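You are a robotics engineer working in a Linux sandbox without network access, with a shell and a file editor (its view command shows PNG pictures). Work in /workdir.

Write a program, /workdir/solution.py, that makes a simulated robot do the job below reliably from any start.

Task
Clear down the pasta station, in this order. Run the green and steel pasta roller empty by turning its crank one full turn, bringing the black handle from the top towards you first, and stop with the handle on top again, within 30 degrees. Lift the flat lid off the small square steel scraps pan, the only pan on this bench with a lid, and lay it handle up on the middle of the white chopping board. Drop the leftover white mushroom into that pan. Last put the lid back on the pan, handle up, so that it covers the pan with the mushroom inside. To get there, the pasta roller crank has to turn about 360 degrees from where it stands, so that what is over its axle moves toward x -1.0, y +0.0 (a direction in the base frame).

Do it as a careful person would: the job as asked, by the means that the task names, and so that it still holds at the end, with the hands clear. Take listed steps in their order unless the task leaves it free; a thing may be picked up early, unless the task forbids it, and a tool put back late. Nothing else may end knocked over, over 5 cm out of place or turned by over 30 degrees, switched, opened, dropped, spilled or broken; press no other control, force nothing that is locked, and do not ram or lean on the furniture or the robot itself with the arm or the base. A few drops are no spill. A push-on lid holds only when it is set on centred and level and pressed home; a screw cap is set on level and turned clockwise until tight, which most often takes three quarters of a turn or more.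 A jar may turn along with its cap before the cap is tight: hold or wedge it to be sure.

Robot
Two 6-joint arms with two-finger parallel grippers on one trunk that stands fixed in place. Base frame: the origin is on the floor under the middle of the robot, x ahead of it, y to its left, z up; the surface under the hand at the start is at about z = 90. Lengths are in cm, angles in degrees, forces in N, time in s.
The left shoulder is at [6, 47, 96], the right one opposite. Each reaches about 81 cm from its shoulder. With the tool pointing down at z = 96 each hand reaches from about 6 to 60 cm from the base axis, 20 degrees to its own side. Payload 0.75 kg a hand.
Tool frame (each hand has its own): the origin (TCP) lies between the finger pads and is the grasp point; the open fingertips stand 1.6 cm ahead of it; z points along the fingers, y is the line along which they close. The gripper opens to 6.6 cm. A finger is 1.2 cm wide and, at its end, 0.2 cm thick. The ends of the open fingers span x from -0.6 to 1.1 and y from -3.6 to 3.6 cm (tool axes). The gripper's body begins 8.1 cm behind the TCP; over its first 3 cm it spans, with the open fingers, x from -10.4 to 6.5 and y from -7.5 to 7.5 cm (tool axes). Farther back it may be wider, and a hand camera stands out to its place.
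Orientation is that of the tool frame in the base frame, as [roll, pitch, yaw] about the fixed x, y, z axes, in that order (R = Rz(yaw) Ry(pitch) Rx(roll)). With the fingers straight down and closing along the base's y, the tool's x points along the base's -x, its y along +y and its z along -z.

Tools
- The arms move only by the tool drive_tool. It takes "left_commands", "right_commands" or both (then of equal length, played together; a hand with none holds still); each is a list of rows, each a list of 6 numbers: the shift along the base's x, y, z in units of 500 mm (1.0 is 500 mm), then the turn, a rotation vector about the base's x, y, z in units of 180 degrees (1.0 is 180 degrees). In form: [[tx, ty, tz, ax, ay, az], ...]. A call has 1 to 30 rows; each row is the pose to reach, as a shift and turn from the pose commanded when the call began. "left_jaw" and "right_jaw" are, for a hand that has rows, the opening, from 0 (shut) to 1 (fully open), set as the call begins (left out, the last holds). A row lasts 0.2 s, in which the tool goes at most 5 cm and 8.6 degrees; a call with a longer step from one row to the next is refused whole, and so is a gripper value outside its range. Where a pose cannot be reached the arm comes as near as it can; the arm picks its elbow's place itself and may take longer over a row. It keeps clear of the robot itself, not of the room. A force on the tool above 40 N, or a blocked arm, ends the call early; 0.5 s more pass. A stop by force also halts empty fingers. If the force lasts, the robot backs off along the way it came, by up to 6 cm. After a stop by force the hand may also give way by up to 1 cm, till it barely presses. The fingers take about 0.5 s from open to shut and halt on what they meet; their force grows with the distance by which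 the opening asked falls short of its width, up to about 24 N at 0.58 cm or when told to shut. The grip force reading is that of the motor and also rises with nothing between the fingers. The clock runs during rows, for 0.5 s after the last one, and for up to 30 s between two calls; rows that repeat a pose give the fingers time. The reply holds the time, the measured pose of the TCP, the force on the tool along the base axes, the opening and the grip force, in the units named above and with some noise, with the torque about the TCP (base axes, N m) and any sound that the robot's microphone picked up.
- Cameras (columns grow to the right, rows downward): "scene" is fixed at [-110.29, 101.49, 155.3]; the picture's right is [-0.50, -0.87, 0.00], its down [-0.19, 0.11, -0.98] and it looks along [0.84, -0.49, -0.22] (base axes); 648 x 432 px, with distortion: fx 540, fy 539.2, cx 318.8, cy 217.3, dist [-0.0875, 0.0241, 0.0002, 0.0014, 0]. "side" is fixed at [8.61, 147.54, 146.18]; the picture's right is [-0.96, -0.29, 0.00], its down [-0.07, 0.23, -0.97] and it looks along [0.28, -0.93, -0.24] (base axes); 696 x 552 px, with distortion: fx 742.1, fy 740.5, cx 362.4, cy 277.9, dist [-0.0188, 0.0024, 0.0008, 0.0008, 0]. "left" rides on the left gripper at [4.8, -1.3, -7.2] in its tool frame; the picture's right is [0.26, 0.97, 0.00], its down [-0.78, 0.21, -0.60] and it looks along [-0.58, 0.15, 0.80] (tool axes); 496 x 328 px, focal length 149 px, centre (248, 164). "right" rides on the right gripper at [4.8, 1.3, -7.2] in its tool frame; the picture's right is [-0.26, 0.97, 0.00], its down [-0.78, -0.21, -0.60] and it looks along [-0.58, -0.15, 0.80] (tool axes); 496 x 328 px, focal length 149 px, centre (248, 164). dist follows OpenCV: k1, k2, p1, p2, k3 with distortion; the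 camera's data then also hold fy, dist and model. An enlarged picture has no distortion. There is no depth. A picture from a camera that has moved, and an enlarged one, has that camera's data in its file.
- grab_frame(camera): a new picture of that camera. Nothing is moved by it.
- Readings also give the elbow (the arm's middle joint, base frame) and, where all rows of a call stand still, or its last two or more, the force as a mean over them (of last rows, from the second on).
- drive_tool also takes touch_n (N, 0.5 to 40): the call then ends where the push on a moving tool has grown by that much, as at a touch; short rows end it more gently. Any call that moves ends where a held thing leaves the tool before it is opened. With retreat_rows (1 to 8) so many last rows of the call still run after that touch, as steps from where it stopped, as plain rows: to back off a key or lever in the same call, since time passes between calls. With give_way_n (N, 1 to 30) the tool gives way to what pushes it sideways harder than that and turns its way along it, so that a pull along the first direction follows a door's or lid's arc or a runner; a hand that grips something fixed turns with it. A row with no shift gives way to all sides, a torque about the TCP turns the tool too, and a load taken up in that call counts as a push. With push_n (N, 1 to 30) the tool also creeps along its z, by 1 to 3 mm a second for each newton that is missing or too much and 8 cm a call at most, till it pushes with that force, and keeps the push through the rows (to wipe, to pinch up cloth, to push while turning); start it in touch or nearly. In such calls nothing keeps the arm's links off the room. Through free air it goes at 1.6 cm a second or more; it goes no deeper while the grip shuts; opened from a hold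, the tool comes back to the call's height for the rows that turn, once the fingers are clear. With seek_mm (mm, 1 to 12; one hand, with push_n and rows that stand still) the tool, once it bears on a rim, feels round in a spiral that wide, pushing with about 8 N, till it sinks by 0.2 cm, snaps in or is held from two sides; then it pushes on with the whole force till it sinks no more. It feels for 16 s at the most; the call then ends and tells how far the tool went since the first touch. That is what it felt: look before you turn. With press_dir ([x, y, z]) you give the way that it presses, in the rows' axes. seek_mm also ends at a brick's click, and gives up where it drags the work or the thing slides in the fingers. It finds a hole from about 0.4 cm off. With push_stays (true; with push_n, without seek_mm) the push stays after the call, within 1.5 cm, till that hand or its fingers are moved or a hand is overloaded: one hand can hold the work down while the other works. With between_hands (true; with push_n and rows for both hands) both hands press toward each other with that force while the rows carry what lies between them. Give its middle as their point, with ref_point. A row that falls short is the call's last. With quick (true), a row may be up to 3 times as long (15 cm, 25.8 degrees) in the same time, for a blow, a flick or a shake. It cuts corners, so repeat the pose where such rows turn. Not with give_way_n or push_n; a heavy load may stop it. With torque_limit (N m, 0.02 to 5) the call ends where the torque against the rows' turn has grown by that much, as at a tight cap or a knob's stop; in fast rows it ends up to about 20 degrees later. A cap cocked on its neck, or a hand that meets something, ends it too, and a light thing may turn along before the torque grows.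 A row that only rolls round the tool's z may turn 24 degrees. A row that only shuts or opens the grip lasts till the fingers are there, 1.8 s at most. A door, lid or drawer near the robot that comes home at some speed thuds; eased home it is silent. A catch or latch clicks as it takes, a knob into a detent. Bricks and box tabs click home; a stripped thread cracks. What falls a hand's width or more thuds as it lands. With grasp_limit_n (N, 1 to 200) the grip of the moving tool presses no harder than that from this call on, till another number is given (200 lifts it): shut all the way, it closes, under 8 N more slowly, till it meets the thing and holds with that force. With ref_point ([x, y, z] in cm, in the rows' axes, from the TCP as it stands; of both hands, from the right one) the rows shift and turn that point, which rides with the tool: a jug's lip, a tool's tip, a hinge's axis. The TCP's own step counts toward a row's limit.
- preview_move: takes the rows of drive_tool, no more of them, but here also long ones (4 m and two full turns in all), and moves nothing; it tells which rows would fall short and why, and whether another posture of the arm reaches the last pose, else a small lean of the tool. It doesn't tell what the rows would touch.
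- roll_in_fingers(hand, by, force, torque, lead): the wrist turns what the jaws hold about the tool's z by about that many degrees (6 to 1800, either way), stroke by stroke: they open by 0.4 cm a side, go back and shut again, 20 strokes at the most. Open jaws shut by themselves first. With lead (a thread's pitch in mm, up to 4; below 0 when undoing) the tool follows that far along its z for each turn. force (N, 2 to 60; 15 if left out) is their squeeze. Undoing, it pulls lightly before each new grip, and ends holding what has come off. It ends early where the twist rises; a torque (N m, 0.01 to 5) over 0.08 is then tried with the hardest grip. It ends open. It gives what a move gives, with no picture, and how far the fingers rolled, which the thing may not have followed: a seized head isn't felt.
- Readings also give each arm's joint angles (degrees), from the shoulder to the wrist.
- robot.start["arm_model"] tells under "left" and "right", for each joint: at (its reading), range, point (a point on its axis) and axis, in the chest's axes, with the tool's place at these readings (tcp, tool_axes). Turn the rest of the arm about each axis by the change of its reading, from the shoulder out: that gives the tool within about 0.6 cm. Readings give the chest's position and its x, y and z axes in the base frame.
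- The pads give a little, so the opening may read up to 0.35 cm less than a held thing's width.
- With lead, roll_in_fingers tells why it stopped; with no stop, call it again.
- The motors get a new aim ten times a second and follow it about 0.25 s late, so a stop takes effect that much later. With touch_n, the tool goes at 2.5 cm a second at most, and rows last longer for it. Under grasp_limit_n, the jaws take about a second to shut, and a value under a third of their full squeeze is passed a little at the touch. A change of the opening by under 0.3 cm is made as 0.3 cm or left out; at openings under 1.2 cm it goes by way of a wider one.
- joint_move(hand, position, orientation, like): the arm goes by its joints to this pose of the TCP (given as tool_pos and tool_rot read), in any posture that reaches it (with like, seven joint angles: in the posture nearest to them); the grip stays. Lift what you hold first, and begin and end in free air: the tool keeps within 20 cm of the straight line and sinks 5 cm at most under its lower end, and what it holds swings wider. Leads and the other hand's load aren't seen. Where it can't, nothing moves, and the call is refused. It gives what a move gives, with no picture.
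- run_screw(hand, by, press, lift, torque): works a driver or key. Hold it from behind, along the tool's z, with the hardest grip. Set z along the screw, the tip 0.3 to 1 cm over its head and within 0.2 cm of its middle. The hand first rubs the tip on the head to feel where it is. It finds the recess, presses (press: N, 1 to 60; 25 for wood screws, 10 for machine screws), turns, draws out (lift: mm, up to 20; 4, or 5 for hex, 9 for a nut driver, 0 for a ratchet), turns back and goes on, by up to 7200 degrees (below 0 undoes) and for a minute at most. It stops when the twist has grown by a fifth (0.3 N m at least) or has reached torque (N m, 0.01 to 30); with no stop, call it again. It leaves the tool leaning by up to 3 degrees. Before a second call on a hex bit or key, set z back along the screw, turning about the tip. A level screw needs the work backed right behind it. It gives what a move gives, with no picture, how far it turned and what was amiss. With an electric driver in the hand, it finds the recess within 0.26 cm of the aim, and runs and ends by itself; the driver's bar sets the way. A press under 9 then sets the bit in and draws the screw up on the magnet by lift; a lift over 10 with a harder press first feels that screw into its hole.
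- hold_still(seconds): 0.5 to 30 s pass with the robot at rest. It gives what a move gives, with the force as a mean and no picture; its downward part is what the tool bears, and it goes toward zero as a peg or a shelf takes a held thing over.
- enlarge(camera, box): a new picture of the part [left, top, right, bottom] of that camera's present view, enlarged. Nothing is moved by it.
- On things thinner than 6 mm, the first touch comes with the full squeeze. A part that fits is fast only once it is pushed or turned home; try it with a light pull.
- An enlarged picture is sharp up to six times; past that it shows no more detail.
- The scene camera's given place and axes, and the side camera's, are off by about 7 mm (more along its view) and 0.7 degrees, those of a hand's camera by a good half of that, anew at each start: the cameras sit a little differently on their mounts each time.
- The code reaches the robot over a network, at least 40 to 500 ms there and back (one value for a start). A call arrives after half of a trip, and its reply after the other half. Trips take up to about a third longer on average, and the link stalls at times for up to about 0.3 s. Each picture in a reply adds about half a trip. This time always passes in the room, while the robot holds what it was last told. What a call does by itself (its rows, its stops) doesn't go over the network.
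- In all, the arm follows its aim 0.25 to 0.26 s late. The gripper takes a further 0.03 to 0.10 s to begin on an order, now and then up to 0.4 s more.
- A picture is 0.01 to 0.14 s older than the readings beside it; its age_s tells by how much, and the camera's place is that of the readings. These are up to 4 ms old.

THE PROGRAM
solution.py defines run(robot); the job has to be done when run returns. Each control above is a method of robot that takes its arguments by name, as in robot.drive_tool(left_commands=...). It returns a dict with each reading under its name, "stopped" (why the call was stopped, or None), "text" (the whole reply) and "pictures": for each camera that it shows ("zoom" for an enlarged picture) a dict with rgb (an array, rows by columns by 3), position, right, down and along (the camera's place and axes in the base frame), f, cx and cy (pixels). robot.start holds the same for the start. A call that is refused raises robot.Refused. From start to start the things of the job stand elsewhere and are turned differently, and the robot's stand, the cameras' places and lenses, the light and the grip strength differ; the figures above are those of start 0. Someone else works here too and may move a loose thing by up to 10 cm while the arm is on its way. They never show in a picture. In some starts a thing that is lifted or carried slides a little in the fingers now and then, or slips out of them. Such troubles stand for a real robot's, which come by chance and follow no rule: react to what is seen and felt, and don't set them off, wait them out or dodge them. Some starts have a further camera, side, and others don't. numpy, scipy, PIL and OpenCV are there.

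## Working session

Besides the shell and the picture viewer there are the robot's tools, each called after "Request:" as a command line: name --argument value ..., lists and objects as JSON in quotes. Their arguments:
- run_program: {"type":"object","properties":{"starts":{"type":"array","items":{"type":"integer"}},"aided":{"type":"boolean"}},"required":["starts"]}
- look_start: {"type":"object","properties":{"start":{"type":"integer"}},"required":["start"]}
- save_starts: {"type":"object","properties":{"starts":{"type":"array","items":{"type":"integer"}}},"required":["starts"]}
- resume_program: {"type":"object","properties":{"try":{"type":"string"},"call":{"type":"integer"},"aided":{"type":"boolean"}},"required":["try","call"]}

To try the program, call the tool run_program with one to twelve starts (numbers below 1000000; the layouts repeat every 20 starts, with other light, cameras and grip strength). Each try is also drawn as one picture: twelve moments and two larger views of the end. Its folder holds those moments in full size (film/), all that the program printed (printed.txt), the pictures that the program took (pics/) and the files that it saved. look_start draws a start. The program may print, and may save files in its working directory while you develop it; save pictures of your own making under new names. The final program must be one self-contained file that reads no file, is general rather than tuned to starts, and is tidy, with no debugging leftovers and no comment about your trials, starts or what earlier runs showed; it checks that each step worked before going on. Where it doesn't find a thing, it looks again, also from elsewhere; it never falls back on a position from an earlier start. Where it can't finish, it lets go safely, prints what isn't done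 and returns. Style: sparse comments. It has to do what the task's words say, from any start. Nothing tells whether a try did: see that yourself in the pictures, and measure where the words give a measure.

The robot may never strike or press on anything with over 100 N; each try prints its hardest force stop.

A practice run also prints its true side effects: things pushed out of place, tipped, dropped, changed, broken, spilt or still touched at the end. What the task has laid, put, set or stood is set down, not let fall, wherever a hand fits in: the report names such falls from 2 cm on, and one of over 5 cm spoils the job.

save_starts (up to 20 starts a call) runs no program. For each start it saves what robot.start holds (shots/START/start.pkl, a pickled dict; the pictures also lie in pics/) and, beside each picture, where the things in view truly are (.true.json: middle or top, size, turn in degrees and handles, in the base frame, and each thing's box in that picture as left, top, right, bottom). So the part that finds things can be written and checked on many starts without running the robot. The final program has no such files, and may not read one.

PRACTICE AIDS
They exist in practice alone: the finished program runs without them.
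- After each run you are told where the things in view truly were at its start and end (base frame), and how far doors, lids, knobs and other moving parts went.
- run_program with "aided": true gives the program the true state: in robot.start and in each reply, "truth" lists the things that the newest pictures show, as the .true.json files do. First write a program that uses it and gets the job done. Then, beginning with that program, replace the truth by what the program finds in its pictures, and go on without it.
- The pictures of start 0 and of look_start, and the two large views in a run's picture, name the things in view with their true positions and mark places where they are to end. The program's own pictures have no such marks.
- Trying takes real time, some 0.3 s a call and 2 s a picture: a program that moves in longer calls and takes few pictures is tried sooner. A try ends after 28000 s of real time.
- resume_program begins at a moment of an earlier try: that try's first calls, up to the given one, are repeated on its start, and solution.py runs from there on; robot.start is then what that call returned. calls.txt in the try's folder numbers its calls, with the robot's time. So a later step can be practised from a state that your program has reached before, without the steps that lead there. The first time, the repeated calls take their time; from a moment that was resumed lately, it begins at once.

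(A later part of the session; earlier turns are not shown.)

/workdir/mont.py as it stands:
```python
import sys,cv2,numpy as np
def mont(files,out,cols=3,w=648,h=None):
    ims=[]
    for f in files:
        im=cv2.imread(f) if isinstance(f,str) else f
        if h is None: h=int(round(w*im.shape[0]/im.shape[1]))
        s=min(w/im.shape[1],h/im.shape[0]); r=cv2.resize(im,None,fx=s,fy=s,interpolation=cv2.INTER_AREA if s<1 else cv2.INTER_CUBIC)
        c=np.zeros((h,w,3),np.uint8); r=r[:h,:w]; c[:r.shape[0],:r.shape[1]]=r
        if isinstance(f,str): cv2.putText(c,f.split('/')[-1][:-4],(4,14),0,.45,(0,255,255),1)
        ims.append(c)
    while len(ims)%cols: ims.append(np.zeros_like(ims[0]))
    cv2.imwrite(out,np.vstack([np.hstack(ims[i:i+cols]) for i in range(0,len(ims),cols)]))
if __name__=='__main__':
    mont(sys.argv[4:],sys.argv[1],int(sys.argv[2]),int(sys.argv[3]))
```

```bash
cd /workdir && sed -n 500,1104p solution.py
```

```text
def spot_mushroom(arm, view, at):
    places = bench_places(0.6, BENCH, 0, 0, 0)
    if "board" in at:
        on_board = (np.abs((places - at["board"])[:, :3] @ attitude(at["board"])) < [13, 18, 5]).all(1)
        places[on_board, 2] = BOARD_TOP
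    places = well_seen(view, places)
    places = places[view.sees(view.project(places[:, :3]))]
    if not len(places):
        return None
    likeness = mushroom_likeness(view, places, at.get("mushroom"))
    for _ in range(3):
        if likeness.max() < 0.045:
            break
        rough = places[likeness.argmax()]
        likeness[apart(places, rough) < 4] = 0
        zoom = arm.closer(view, rough[:3] + grid([-5, 5], [-5, 5], CAP_MIDDLE))
        image, poses = np.clip(warmth(zoom), 0, 0.12), around(rough, 1.6, 0.1, 0)
        step = round_cap(zoom, image, poses, [1.2, 1.7, 2.0]) - round_cap(zoom, image, poses, [2.3, 2.6, 2.9])
        pose = poses[step.mean(1).argmax()]
        if mushroom_likeness(zoom, pose[None], at.get("mushroom"))[0] > 0.06:
            return pose
    return None
def gripper_hull(width):
    """Points on the gripper's skin, in the frame of a tool pose."""
    points = [grid([-3.3, 3.3], np.linspace(-7.5, 7.5, 5), [-8.1, -10.5]), grid(6.5, [-3, 0, 3], [-7.2, -9.5]),
              grid([-5.5, -10.8], [-2.5, 2.5], [-10.5, -15]), grid([-3, 3], [-3, 3], [-15, -20])]
    for z, half, thick in ((1.6, 0.6, 0.2), (-0.5, 1.3, 1.0), (-2.6, 2.0, 1.7), (-4.7, 2.7, 2.5)):
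        points.append(grid([-half, half], [-width / 2 - thick, width / 2 + thick], z))
    return np.vstack(points) @ DOWN


def clearance(poses, hull, boxes):
    """The least gap between the hull at each pose and the boxes (pose, low corner, high corner)."""
    points, gaps = carried(poses, hull), []
    for pose, low, high in boxes:
        local = (points - pose[:3]) @ attitude(pose)
        beyond = np.maximum(low - local, local - high)
        gaps.append((np.linalg.norm(np.maximum(beyond, 0), axis=-1) + np.minimum(beyond.max(-1), 0)).min(-1))
    return np.min(gaps, 0)


class Arm:
    """One arm with its camera. Its joints' zero errors are learnt from the room's edges in the pictures."""

    LINK, HAND = 30.3, 20.0
    ALONG = np.array([[0.0, 0.0, 1.0], [0.0, 1.0, 0.0], [-1.0, 0.0, 0.0]])

    def __init__(self, robot, side, room):
        self.robot, self.side, self.room = robot, side, room
        self.shoulder = np.array([6.0, 47.0 if side == "left" else -47.0, 96.0])
        self.zeros, self.doubt = np.zeros(6), np.diag([1.2, 0.5, 0.6, 3.0, 3.0, 3.0]) ** 2
        self.mount, self.open_frames = DOWN @ HAND_CAMERA[side], []
        self.trim, self.least_width = np.zeros(6), np.inf
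        self.reading = robot.start
        self.sent = self.aim = self.measured()

    def measured(self):
        turn = Rotation.from_euler("xyz", self.reading[self.side + "_tool_rot"], degrees=True)
        return pose_of(np.array(self.reading[self.side + "_tool_pos"], float), turn.as_matrix() @ DOWN)

    @property
    def pose(self):
        return self.skewed(self.measured(), self.zeros)

    @property
    def width(self):
        return self.reading[self.side + "_width"]

    @property
    def holding(self):
        return self.width > self.least_width

    def joints(self, poses):
        """The angles of waist, shoulder, elbow, forearm, wrist and hand that reach the poses."""
        axes = attitude(poses).reshape(-1, 3, 3)
        wrist = poses[..., :3].reshape(-1, 3) + self.HAND * axes[..., 2] - self.shoulder
        stretch = np.linalg.norm(wrist, axis=1)
        waist, rise = np.arctan2(wrist[:, 1], wrist[:, 0]), np.arcsin(wrist[:, 2] / stretch)
        bend = np.arccos(np.minimum(stretch / (2 * self.LINK), 1))
        forearm = Rotation.from_euler("ZY", np.c_[waist, bend - rise])
        hand = (forearm.inv() * Rotation.from_matrix(axes @ self.ALONG)).as_euler("XYX")
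        return np.degrees(np.c_[waist, rise + bend, -2 * bend, hand]).reshape(poses.shape)

    def reached(self, angles):
        q = np.radians(angles).reshape(-1, 6)
        upper = Rotation.from_euler("ZY", q[:, :2] * [1, -1])
        forearm = upper * Rotation.from_euler("Y", -q[:, 2:3])
        axes = (forearm * Rotation.from_euler("XYX", q[:, 3:])).as_matrix() @ self.ALONG.T
        wrist = self.shoulder + self.LINK * (upper.apply([1, 0, 0]) + forearm.apply([1, 0, 0]))
        return pose_of(wrist - self.HAND * axes[..., 2], axes).reshape(angles.shape)

    def skewed(self, poses, zeros):
        """The poses with the joints off by `zeros`; the readings are right for a hand that points down."""
        usual = np.array([46, 0.6 * self.shoulder[1], 100, -0.5 * self.shoulder[1], 0, 0])
        shift = (self.reached(self.joints(usual) + zeros) - usual) * [1, 1, 1, 0, 0, 0]
        return self.reached(self.joints(poses) + zeros) - shift

    def leeway(self, poses):
        """Roughly how many cm each pose lies within the range where the arm works well."""
        stretch = np.linalg.norm(backed(poses, self.HAND)[..., :3] - self.shoulder, axis=-1)
        forearm, wrist, hand = np.abs(np.moveaxis(self.joints(poses), -1, 0)[3:])
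        return np.min([58 - stretch, stretch - 22, (124 - wrist) / 2, (wrist - 12) / 2, (140 - forearm) / 4,
                       (165 - hand) / 4, (165 - np.abs(poses[..., 3])) / 4], 0)

    def commands(self, poses):
        """What to command so that the soft, sticking joints do pass through the poses."""
        at = self.joints(self.measured() + self.trim)
        lead, aims = self.joints(self.sent) - at, []
        for goal in self.joints(self.skewed(poses, -self.zeros) + self.trim):
            lever = self.LINK * np.cos(np.radians([goal[1], goal[1] + goal[2]])).sum()
            rising = [0.2, 0.057 * lever - 0.44, 0.8, 0.2, 0.2, 0.2]
            falling = [-0.2, 0.021 * lever - 1.08, -0.1, -0.2, -0.2, -0.2]
            lead = np.clip(lead + np.where(np.abs(goal - at) > 0.1, 40 * (goal - at), 0), falling, rising)
            at = np.where(np.abs(goal - at) > 0.1, goal, at)
            aims.append(goal + lead)
        return path(np.vstack([self.sent, self.reached(np.array(aims))]), 4.5, 8.0)

    def send(self, poses, **options):
        turns = Rotation.from_matrix(attitude(poses) @ attitude(self.sent).T).as_rotvec()
        rows = np.hstack([(poses[:, :3] - self.sent[:3]) / 50, turns / np.pi])
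        self.reading = self.robot.drive_tool(**{self.side + "_commands": rows.tolist()}, **options)
        self.sent, why = poses[-1], self.reading["stopped"] or ""
        short = bool(why) or "out of reach" in self.reading["text"]
        if short:
            self.sent, self.aim, self.trim = self.measured(), self.pose, np.zeros(6)
        if "left the tool" in why:
            self.least_width = np.inf
        return not short

    def follow(self, *goals, step=3.0):
        """Drives through the goals; False if the robot stopped short."""
        poses = self.commands(path(np.vstack([self.aim, *goals]), step))
        self.aim = np.vstack(goals)[-1]
        return all(self.send(part) for part in np.array_split(np.vstack([poses, poses[-1]]), len(poses) // 25 + 1))

    def settle(self, goal, step=1.0, rounds=3):
        """Moves to the goal and trims away what the joints still miss."""
        free = self.follow(goal, step=step)
        for _ in range(rounds):
            miss = goal[:3] - self.pose[:3]
            if not free or np.linalg.norm(miss) < 0.25:
                break
            self.trim[:3] = np.clip(self.trim[:3] + 0.7 * miss, -1.3, 1.3)
            free = self.follow(goal)
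        return free

    def jaws(self, width, force=200):
        self.least_width = np.inf
        self.send(np.array([self.sent] * 3), grasp_limit_n=force, **{self.side + "_jaw": width / FULL_OPENING})

    def grip(self, least, most, force=200):
        """Shuts the jaws; True if they now hold something of a width within these bounds."""
        self.jaws(0, force)
        if self.width < most:
            self.least_width = least
        return self.holding

    def route(self, goal, boxes, rises):
        """The lowest way to the goal that keeps clear of the boxes: straight if it can, else joint by joint."""
        ends, hull = np.array([self.aim, goal]), gripper_hull(FULL_OPENING)
        lift = np.c_[UP + 0.6 * unit(self.shoulder - ends[:, :3]), np.zeros((2, 3))]
        corners = [np.vstack([ends[0], ends + rise * lift, ends[1]]) for rise in rises]
        routes = [path(poses) for poses in corners] + [self.reached(path(self.joints(poses))) for poses in corners]
        gap, leeway = min(3, clearance(ends, hull, boxes).min()), min(2, self.leeway(ends).min())
        return max(routes, key=lambda way: min(clearance(way, hull, boxes).min() - gap,
                                               self.leeway(way).min() - leeway, -0.1))

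    def travel(self, goal, boxes):
        if np.allclose(goal, self.aim):
            return
        self.trim = np.zeros(6)
        for lowest in range(3):
            if self.follow(self.route(goal, boxes, (0, 5, 10, 16, 24)[lowest:])):
                miss = self.pose - goal
                if np.abs(miss / [0.8, 0.8, 0.8, 2, 2, 2]).max() > 1:  # a stop shifts the robot's commanded pose
                    self.sent = self.sent + miss
                    self.follow(goal)
                return
        raise Stuck(f"the {self.side} arm is blocked")

    def look(self):
        """A picture from the hand's camera, with the camera's true place and axes."""
        picture = self.robot.grab_frame(camera=self.side)["pictures"][self.side]
        fix, spread = true_up(self.placed(picture), self.room)
        surprise = Rotation.from_matrix(fix).as_rotvec(degrees=True)
        nudged = attitude(self.reached(self.joints(self.measured()) + np.eye(6))) @ attitude(self.measured()).T
        axes = Rotation.from_matrix(nudged).as_rotvec(degrees=True).T
        cover = axes @ self.doubt @ axes.T + np.eye(3) * (0.3 + spread) ** 2
        if surprise @ np.linalg.solve(cover, surprise) < 20:
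            gain = self.doubt @ axes.T @ np.linalg.inv(cover)
            self.zeros = self.zeros + gain @ surprise
            self.doubt = self.doubt - gain @ axes @ self.doubt + np.eye(6) * 0.05 ** 2
        if self.width > FULL_OPENING - 0.15 and len(self.open_frames) < 10:
            self.open_frames.append(np.sqrt(picture["rgb"].astype(np.float32)))
            self.find_mount(View({**picture, "rgb": np.mean(self.open_frames, 0) ** 2}))
        return self.placed(picture)

    def find_mount(self, view):
        """Places the camera on the hand by the fingertips, which alone stay sharp in the mean of its pictures."""
        view.axes, view.position = attitude(self.measured()).T @ view.axes, DOWN @ HAND_CAMERA[self.side]
        spread = np.array([0.3, 0.3, 0.4, 0.2, 0.2, 0.2])
        fingers = refine(view, FINGERS, np.zeros(6), spread, np.zeros(6), spread, (3, 1, 0))
        self.mount = view.position - fingers[:3]

    def closer(self, view, points):
        """The part of the view round the points, enlarged."""
        pixels = np.clip(view.project(points), 0, view.size)
        low, high = pixels.min(0), pixels.max(0)
        half = np.clip(((0.55 * (high - low) + 8) / view.size).max(), 0.1, 0.5) * view.size
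        middle = np.clip((low + high) / 2, half, view.size - half)
        box = np.r_[middle - half, middle + half].tolist()
        return self.placed(self.robot.enlarge(camera=self.side, box=box)["pictures"]["zoom"])

    def placed(self, picture):
        view, read, true = View(picture), self.measured(), self.pose
        view.hide_fingers(DOWN @ self.mount, attitude(read) @ DOWN, self.width)
        view.axes = attitude(true) @ attitude(read).T @ view.axes
        view.position = carried(true, self.mount)[0]
        return view


# The room that each thing takes, as boxes in its own frame; the hands also keep out from behind the roller.
EXTENTS = {
    "roller": [([-6.5, -1.5, -12], [14, 23, 5.6]), ([13, -40, -12], [50, 0, 30])],
    "crank": [([-1.1, -8.5, 8.3], [1.1, 0, 10.5]), ([-0.7, -1.9, 0], [0.7, 0, 10])],
    "pan": [([-8.6, -8, -7], [8.6, 8, 0])],
    "lid": [([-8.7, -8, -0.3], [8.7, 8, 0]), ([-2.9, -0.4, 0], [2.9, 0.4, 2.8])],
    "board": [([-13, -18, -1.2], [13, 18, 0])],
    "mushroom": [([-2.3, -2.3, 0], [2.3, 2.3, 3.1])],
}
# Places to look from: x, y, z, heading, lean. The first is where the hand waits.
LOOKOUTS = {
    "left": [(22, 34, 122, -10, 35), (26, 52, 127, -30, 48), (26, 32, 127, 0, 50), (22, 42, 122, -50, 40),
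             (22, 32, 127, -20, 25), (40, 30, 122, -60, 20)],
    "right": [(24, -27, 122, 25, 35), (32, -17, 122, 35, 25), (30, -20, 122, 0, 15)],
}
LID_LIFT = 3.5  # leaves room for the lid to tip in the fingers
CARRY_HEIGHT = PAN_TOP + LID_THICKNESS + LID_LIFT


def level(height):
    return np.zeros(6), [-200, -200, 0], [200, 200, height]


def leaning(x, y, z, heading, lean):
    return compose(np.array([x, y, z, heading, 0, 0], float), [0, 0, 0, 0, 0, -lean])


def lid_holds():
    """The ways to hold the lid's handle, as tool poses in the lid's frame, and how awkward each is."""
    roll, lean = grid(np.arange(-30, 31, 10), np.arange(10, 56, 9)).T
    axes = Rotation.from_euler("XY", np.c_[roll, -lean], degrees=True).as_matrix()
    holds = backed(pose_of(np.tile([-0.35, 0, LID_BAR], (len(axes), 1)), axes), FINGERTIP - 1.3)
    fits = clearance(raised(holds, 50), gripper_hull(3.0), [level(50)]) > 0.4
    return holds[fits], (np.abs(roll) / 14 + np.abs(lean - 30) / 25)[fits]


class Job:
    def __init__(self, robot):
        room = room_axes(View(robot.start["pictures"]["scene"]))
        self.arms = self.left, self.right = Arm(robot, "left", room), Arm(robot, "right", room)
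        self.at, self.unopened, self.lid_end, self.grip_rise = {}, True, None, 0.0

    def boxes(self, *left_out):
        return [level(BENCH - 1)] + [(pose, *box) for name, pose in self.at.items() if name not in left_out
                                     for box in EXTENTS[name]]

    def other(self, arm):
        return self.right if arm is self.left else self.left

    def wait(self, arm):
        arm.travel(leaning(*LOOKOUTS[arm.side][0]), self.boxes())

    def bring(self, arm, goal):
        """Takes one hand to the goal, with the other out of its way."""
        self.wait(self.other(arm))
        arm.travel(goal, self.boxes())

    def note(self, name, pose):
        self.at[name] = at_height(pose, {"pan": PAN_TOP, "board": BOARD_TOP}.get(name, pose[2]))
        if name == "roller":
            self.at["crank"] = pose
        if name == "lid" and self.unopened and rests_on_pan(pose):
            self.at["pan"] = at_height(pose, PAN_TOP)

    def sight(self, name, arm):
        """Looks for a thing from where the hand is, and notes its place if it shows."""
        pose = spot(arm, name, self.at)
        if pose is not None:
            self.note(name, pose)
        return pose is not None

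    def look_down(self, name, arm):
        x, y, z = self.at[name][:3]
< truncated lines 297-321 >

        A thing that won't show from near is in the end taken where the lookouts have just seen it."""
        for looks in (2, 2, 2, 1, 1, 0):
            arm, grip = plan()
            planned = self.at[name]
            hold = relative(planned, grip)
            self.bring(arm, backed(grip, distances[0]))
            for distance in distances[:looks]:
                if distance < distances[0]:
                    arm.settle(backed(compose(self.at[name], hold), distance), 2.0)
                if not self.sight(name, arm) or apart(self.at[name], planned) > 6:
                    self.find(name, arm)
                    break
                if np.abs((self.at[name] - planned) / [2.5, 2.5, 1.5, 20, 12, 12]).max() > 1:
                    break
            else:
                return arm, hold

    def survey(self):
        for name in ("roller", "lid", "mushroom"):
            self.find(name, self.left)
        self.find("board", self.right)

    def crank_stroke(self, angle):
        """The best next stroke. The handle does not spin, so the hand turns along with it."""
        options = grid(np.arange(-10, 80, 5), np.minimum([25, 35, 45, 55, 65], 360 - angle),
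                       [1, 0.75, 0.5], [12, 20], [1.2, 2.0])
        lean, arc, share, side, depth = options.T
        progress = np.linspace(0, 1, 9)[:, None]
        turned, leans = np.radians(angle + progress * arc), lean + progress * arc * share
        poses = compose(self.at["roller"], np.stack(np.broadcast_arrays(
            -CRANK_RADIUS * np.sin(turned), -6.8, CRANK_RADIUS * np.cos(turned), -90, side, -leans), -1))
        poses[..., :3] += attitude(poses)[..., 2] * (FINGERTIP - depth)[:, None]
        hull = gripper_hull(2.6)
        gap = np.minimum(clearance(poses, hull, self.boxes("crank")),
                         clearance(poses, hull[hull[:, 2] > 4], [level(BENCH + 3)])).min(0)
        leeway = self.left.leeway(poses).min(0)
        merit = 4 * np.minimum(gap, 1.2) + 1.5 * np.minimum(leeway, 1.5) + 0.4 * np.minimum(leeway, 6)
        merit += arc / 30 - arc * (1 - share) / 25 + depth + side / 200 - np.maximum(leans[-1] - 85, 0) / 5
        best = np.argmax(merit - np.abs(leans[4] - 45) / 100)
        return poses[:, best], depth[best]

    def see_crank(self, near):
        """The crank's angle, as seen from just off its handle."""
        grip = self.crank_stroke(min(near, 359))[0][0]
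        for place in (backed(grip, 12), backed(grip, 7), raised(backed(grip, 12), 5)):
            self.bring(self.left, place)
            view = self.left.look()
            if 30 < near < 330:  # the handle was missed, so the roller may be off
                self.at["roller"] = roller_by_cheeks(view, self.at["roller"])
            angle = crank_angle(view, self.at["roller"], near)
            if angle is not None:
                self.at["crank"] = compose(self.at["roller"], [0, 0, 0, 0, 0, -angle])
                return angle
        raise Stuck("the crank's handle is nowhere to be seen")

    def turn_crank(self):
        arm, angle = self.left, 0.0
        self.approach("roller", lambda: (arm, self.crank_stroke(0.0)[0][0]), (14, 7))
        for _ in range(30):
            stroke, depth = self.crank_stroke(angle)
            way, boxes = path([arm.aim, stroke[0]]), self.boxes("crank")
            arm.jaws(max([3.4] + [w for w in (4.5, 5.5) if clearance(way, gripper_hull(w), boxes).min() > 1.2]))
            arm.settle(stroke[0], 2.0)
            if arm.grip(1.3, 3.0):
                arm.follow(stroke)
            if arm.holding:
                x, _, z = relative(self.at["roller"], backed(arm.pose, depth - FINGERTIP))[:3]
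                angle += wrapped(np.degrees(np.arctan2(-x, z)) - angle, 360)
                self.at["crank"] = compose(self.at["roller"], [0, 0, 0, 0, 0, -angle])
                arm.follow(arm.pose)
            if not arm.holding or angle > 352:
                arm.jaws(4.5)
                arm.follow(backed(arm.aim, 8))
                arm.jaws(FULL_OPENING)
                angle = self.see_crank(angle)
                if abs(angle - 360) < 15:
                    return
        raise Stuck("the crank does not come round")

    def lid_route(self, goals):
        """The arm, hold, and the lid's start and end for the next carry towards one of the goals.

        Where no arm reaches both ends with ease, the lid changes hands on the board."""
        holds, awkward = lid_holds()
        rests = compose(self.at["board"],
                        grid([-4, 0], [-11, -8, -5, 5, 8, 11], LID_THICKNESS, range(0, 180, 15), 0, 0))
        rests = rests[clearance(rests, LID_PLATE, self.boxes("lid", "board")[1:]) > 2.3]
        places = np.vstack([self.at["lid"], rests, goals])
        both_ways = np.array([places, compose(places, [0, 0, 0, 180, 0, 0])])
        grips = compose(both_ways[:, :, None], holds)
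        lifted = grips + (CARRY_HEIGHT - places[:, 2])[:, None, None] * np.r_[UP, 0, 0, 0]
        cramped = np.minimum(clearance(grips, gripper_hull(3.0), self.boxes("lid", "board", "mushroom")[1:]) - 1.2, 0)
        leeway = np.array([arm.leeway(np.array([grips, lifted, backed(grips, 13)])).min(0) for arm in self.arms])
        ease = np.minimum(leeway, 6) + 2 * np.minimum(leeway, 1) + 4 * cramped - awkward
        best, lids = ease.max(1), both_ways[ease.argmax(1), np.arange(len(places))[:, None]]
        ways = compose(raised(np.linspace(lids[:, :1], lids, 12, axis=1), LID_LIFT), holds)
        midway = np.array([arm.leeway(way).min(0) for arm, way in zip(self.arms, ways)])
        first = np.minimum(np.minimum(best[:, :1], best), 3 * midway - 2 - awkward)
        onward = np.minimum(best[:, :, None], best[:, None, -len(goals):]).max((0, 2, 3)) - 3.0
        onward[0], onward[-len(goals):] = -np.inf, np.inf
        first = np.minimum(first, onward[:, None] + 0.01 * first) - 0.002 * apart(places, goals[0])[:, None]
        side, end, hold = np.unravel_index(first.argmax(), first.shape)
        if midway[side, end, hold] < -2:
            raise Stuck("the lid is out of reach")
        return self.arms[side], holds[hold], lids[side, 0, hold], lids[side, end, hold]

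    def plan_lid(self, goals):
        arm, hold, self.at["lid"], self.lid_end = self.lid_route(goals)
        return arm, compose(self.at["lid"], hold)

    def carry_way(self, start, end, hold):
        """A way for the level lid that keeps low, but clears what lies between even if the lid tips."""
        ends = np.array([start, end]) * [1, 1, 0, 1, 0, 0]
        way, boxes = np.vstack([ends[0], path(ends, 1.5, 4.0)]), self.boxes("lid", "board")
        heights = np.linspace(BOARD_TOP + LID_THICKNESS + LID_LIFT, CARRY_HEIGHT, 6)
        ways = np.array([raised(way, height) for height in heights])
        gaps = np.minimum(clearance(raised(ways, 1.5 - LID_LIFT), LID_PLATE, boxes),
                          clearance(compose(ways, hold), gripper_hull(1), boxes))
        needed = heights[np.minimum(gaps, 1.2).argmax(0)]
        needed[0] = max(needed[0], carried(start, LID_PLATE)[:, 2].max() + LID_LIFT)
        way[:, 2] = (needed - apart(way[:, None], way)).max(1)
        return way

    def carry_lid(self, arm, hold, end):
        """Lifts the lid and sets it down at the end; False if it left the fingers on the way."""
        way, self.unopened = self.carry_way(self.at["lid"], end, hold), False
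        arm.follow(compose(way[0], hold), step=1.0)
        for _ in range(3):
            done = np.abs(compose(way, hold) - arm.aim).sum(1).argmin()
            if not arm.holding or arm.follow(compose(way[done:], hold)):
                break
        if arm.holding:
            hold = held_lid(arm, hold)
            arm.follow(compose(raised(end, LID_LIFT - 0.5), hold))
        if arm.holding:
            arm.settle(compose(raised(end, 1.2), hold))
        if arm.holding:
            arm.follow(compose(raised(end, -0.3), hold), step=0.5)
        self.at["lid"] = end if arm.holding else np.r_[arm.aim[:2], BOARD_TOP, arm.aim[3], 0, 0]
        return arm.holding

    def move_lid(self, goals):
        """Takes the lid one leg of its way; returns the arm if it has set the lid down at a goal."""
        before = self.at["lid"]
        arm, hold = self.approach("lid", lambda: self.plan_lid(goals), (13, 5))
        end = self.lid_end
        arrives = apart(end, goals[0]) < 0.1
        if apart(before, end) < 4 and apart(before, self.at["lid"]) < 1.5:
            end = end + (self.at["lid"] - before) * [1, 1, 0, 0, 0, 0]
        arm.jaws(3.2)
        arm.settle(compose(self.at["lid"], hold))
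        set_down = arm.grip(0.25, 1.2) and self.carry_lid(arm, hold, end)
        arm.jaws(3.2)
        arm.follow(raised(backed(arm.aim, 2), 2), backed(arm.aim, 13))
        arm.jaws(FULL_OPENING)
        if not set_down:
            self.find("lid", arm, from_above=True)
        return arm if set_down and arrives else None

    def lid_to_board(self):
        for _ in range(9):
            if self.move_lid(compose(self.at["board"], grid(0, 0, LID_THICKNESS, range(0, 180, 15), 0, 0))):
                self.find("board", self.right)
                self.find("lid", self.right)
                if apart(self.at["lid"], self.at["board"]) < 2 and not tilted(self.at["lid"]):
                    return
        raise Stuck("the lid does not come to lie on the middle of the board")

    def plan_mushroom(self):
        headings = compose(self.at["mushroom"], grid(0, 0, CAP_MIDDLE, range(-180, 180, 15), 0, 0))
        leans = grid(0, 0, 0, 0, 0, [20, 0, -10, -20, -30, -40])
        grips = backed(compose(headings[:, None], leans), FINGERTIP - 0.9)
        way = np.array([backed(grips, distance) for distance in (0, 4, 8, 12)])
        gap = clearance(way, gripper_hull(FULL_OPENING), self.boxes("mushroom", "board")[1:]).min(0)
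        merits = np.array([np.minimum(arm.leeway(way).min(0), 6) + 2 * min(arm.leeway(self.drop_pose(arm)), 0)
                           for arm in self.arms])
        merits += 3 * np.minimum(gap, 2.5) - np.abs(leans[:, 5] + 20) / 15
        merits -= np.abs(self.left.joints(grips)[..., 5]) / 90
        side, heading, lean = np.unravel_index(merits.argmax(), merits.shape)
        return self.arms[side], grips[heading, lean]

    def drop_pose(self, arm):
        """A low and easy pose in the pan for a hand with the mushroom."""
        options = grid(0, 0, np.arange(-3.5, 2.1, 0.5), range(-165, 165, 15), range(-30, 31, 15), range(-45, 1, 15))
        poses = compose(self.at["pan"] * [1, 1, 1, 0, 0, 0], options)
        walls = [(self.at["pan"], *wall) for wall in PAN.blocks] + self.boxes("pan", "mushroom", "board")
        gap = clearance(poses, gripper_hull(5.6), walls)
        leeway = np.minimum(arm.leeway(poses), arm.leeway(raised(poses, 7)))
        merit = 4 * np.minimum(gap, 2.2) + np.minimum(leeway, 4) + np.minimum(leeway, 1) - options[:, 2]
        return poses[np.argmax(merit - np.abs(poses - arm.aim)[:, 3:].sum(1) / 25)]

    def take_mushroom(self):
        arm, hold = self.approach("mushroom", self.plan_mushroom, (13, 4))
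        grip = raised(compose(self.at["mushroom"], hold), self.grip_rise)
        arm.settle(backed(grip, 1.5))
        arm.settle(grip, rounds=1)
        for _ in range(3):
            if arm.grip(2.0, 4.6, force=5) or arm.width < 2:
                break
            self.grip_rise += 0.3  # fingertips that bear on the bench stall in so light a grip
            arm.follow(raised(arm.pose, 0.3))
        if not arm.holding:
            arm.jaws(FULL_OPENING)
        arm.follow(backed(arm.aim, 12), step=1.5)
        if not arm.holding:
            self.grip_rise = np.clip(self.grip_rise - 0.3, -0.3, 0.6)
        return arm, grip

    def drop_in_pan(self, arm):
        confirmed = False
        for _ in range(4):
            planned = self.at["pan"]
            arm.travel(at_height(self.drop_pose(arm), PAN_TOP + 5.5), self.boxes("mushroom"))
            if not arm.holding:
                return
            if (self.sight("pan", arm) or confirmed) and apart(planned, self.at["pan"]) < 3:
                arm.settle(self.drop_pose(arm), 1.5)
                self.at["mushroom"] = np.r_[arm.aim[:2], BENCH, 0, 0, 0]
                arm.jaws(5.7)
                arm.follow(at_height(arm.aim, PAN_TOP + 6), step=1.5)
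                return
            self.find("pan", arm, from_above=True)
            confirmed = apart(planned, self.at["pan"]) < 3
        raise Stuck("the pan does not stay in sight")

    def mushroom_to_pan(self):
        for _ in range(7):
            arm, grip = self.take_mushroom()
            try:
                if arm.holding:
                    self.drop_in_pan(arm)
            except Stuck:
                arm.travel(backed(grip, 12), self.boxes("mushroom"))
                arm.follow(grip)
                raise
            arm.jaws(FULL_OPENING)
            self.find("pan", arm, from_above=True)
            if not self.sight("mushroom", arm):
                self.seek("mushroom", arm)
            if (np.abs(relative(self.at["pan"], self.at["mushroom"])[:2]) < 7).all():
                return
        raise Stuck("the mushroom does not get into the pan")

    def lid_to_pan(self):
        for allowed in np.minimum(np.arange(0.6, 1.5, 0.1), 1):
            arm, _, start, end = self.lid_route(raised(self.at["pan"], LID_THICKNESS)[None])
            if rests_on_pan(end) and not rests_on_pan(start):  # seen by the same arm, its errors cancel
                if not self.look_down("pan", arm):
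                    if tilted(start):
                        self.lid_to_board()
                    self.find("pan", arm, from_above=True)
            arm = self.move_lid(raised(self.at["pan"], LID_THICKNESS)[None])
            if arm:
                self.find("lid", arm, from_above=True)
                lid, pan = self.at["lid"], self.at["pan"]
                if rests_on_pan(lid) and apart(lid, pan) + abs(wrapped(lid[3] - pan[3], 180)) / 10 < allowed:
                    return
        raise Stuck("the lid does not come to cover the pan")

    def stand_clear(self):
        for arm in self.arms:
            if arm.width < FULL_OPENING - 0.3:
                arm.jaws(min(arm.width + 2, FULL_OPENING))
                arm.follow(backed(arm.aim, 8))
                arm.jaws(FULL_OPENING)
            self.wait(arm)


def run(robot):
    job = Job(robot)
    steps = [("look over the bench", job.survey), ("turn the crank", job.turn_crank),
             ("lay the lid on the board", job.lid_to_board), ("put the mushroom in the pan", job.mushroom_to_pan),
             ("cover the pan", job.lid_to_pan)]
    try:
        while steps:
            steps[0][1]()
            steps.pop(0)
    except (Stuck, robot.Refused) as trouble:
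        print(f"Not done: {'; '.join(name for name, _ in steps)} ({trouble}).")
    try:
        job.stand_clear()
    except (Stuck, robot.Refused) as trouble:
        print(f"Not done: stand clear ({trouble}).")
```

```bash
cd /workdir && for d in runs/029_*; do echo $d $(wc -l < $d/calls.txt) $(ls $d/pics | grep -c png) $(ls $d/film | tr '\n' ' '); done; head -30 runs/029_start1001/calls.txt; ls runs/029_start1001/pics | head -20
```

```text
runs/029_start1000 221 63 00_0s.png 01_24s.png 02_50s.png 03_67s.png 04_91s.png 05_115s.png 06_145s.png 07_185s.png 08_234s.png 09_278s.png 10_349s.png 11_421s.png
runs/029_start1001 220 69 00_0s.png 01_21s.png 02_49s.png 03_65s.png 04_91s.png 05_112s.png 06_143s.png 07_172s.png 08_217s.png 09_258s.png 10_325s.png 11_366s.png
runs/029_start1002 248 71 00_0s.png 01_24s.png 02_54s.png 03_77s.png 04_104s.png 05_134s.png 06_159s.png 07_197s.png 08_246s.png 09_308s.png 10_382s.png 11_455s.png
runs/029_start1003 244 76 00_0s.png 01_24s.png 02_50s.png 03_76s.png 04_98s.png 05_126s.png 06_163s.png 07_209s.png 08_260s.png 09_328s.png 10_406s.png 11_479s.png
runs/029_start1004 262 72 00_0s.png 01_24s.png 02_52s.png 03_70s.png 04_92s.png 05_119s.png 06_153s.png 07_193s.png 08_243s.png 09_286s.png 10_355s.png 11_437s.png
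runs/029_start1005 265 82 00_0s.png 01_24s.png 02_49s.png 03_77s.png 04_101s.png 05_126s.png 06_159s.png 07_200s.png 08_249s.png 09_328s.png 10_409s.png 11_488s.png
runs/029_start1010 214 63 00_0s.png 01_24s.png 02_51s.png 03_68s.png 04_93s.png 05_118s.png 06_150s.png 07_191s.png 08_238s.png 09_282s.png 10_354s.png 11_421s.png
runs/029_start1012 264 77 00_0s.png 01_24s.png 02_49s.png 03_74s.png 04_97s.png 05_122s.png 06_163s.png 07_201s.png 08_259s.png 09_323s.png 10_403s.png 11_488s.png
runs/029_start1013 205 66 00_0s.png 01_24s.png 02_43s.png 03_69s.png 04_92s.png 05_117s.png 06_140s.png 07_180s.png 08_231s.png 09_289s.png 10_341s.png 11_408s.png
runs/029_start1016 257 77 00_0s.png 01_24s.png 02_48s.png 03_72s.png 04_95s.png 05_119s.png 06_152s.png 07_191s.png 08_243s.png 09_302s.png 10_379s.png 11_464s.png
1 3.7 s drive_tool
2 7.3 s drive_tool
3 7.3 s grab_frame
4 8.6 s enlarge
5 11.8 s drive_tool
6 11.9 s grab_frame
7 13.2 s enlarge
8 16.4 s drive_tool
9 16.5 s grab_frame
10 17.5 s enlarge
11 20.5 s drive_tool
12 20.6 s grab_frame
13 21.6 s enlarge
14 24.6 s drive_tool
15 24.7 s grab_frame
16 25.2 s enlarge
17 28.0 s drive_tool
18 28.0 s grab_frame
19 31.5 s drive_tool
20 31.6 s grab_frame
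21 36.4 s drive_tool
22 36.4 s grab_frame
23 37.0 s enlarge
24 40.4 s drive_tool
25 40.5 s grab_frame
26 41.8 s enlarge
27 44.5 s drive_tool
28 44.6 s grab_frame
29 45.9 s enlarge
30 49.0 s drive_tool
000_left.json
000_left.png
000_right.json
000_right.png
000_scene.json
000_scene.png
000_side.json
000_side.png
004_left.json
004_left.png
005_zoom.json
005_zoom.png
007_left.json
007_left.png
008_zoom.json
008_zoom.png
011_left.json
011_left.png
012_zoom.json
012_zoom.png
```

```bash
cd /workdir && python3 - <<'E'
import glob,cv2
from mont import mont
ims=[]
for d in sorted(glob.glob('runs/029_*')):
    for k in ('08','09','10'):
        f=glob.glob(f'{d}/film/{k}_*.png')[0]
        im=cv2.imread(f); cv2.putText(im,d[-4:]+' '+f.split('/')[-1],(5,im.shape[0]-8),0,0.8,(0,255,255),2); ims.append(im)
print(ims[0].shape)
mont(ims[:15],'/tmp/m029a.png',3,600); mont(ims[15:],'/tmp/m029b.png',3,600)
E
```

```text
(400, 640, 3)
```

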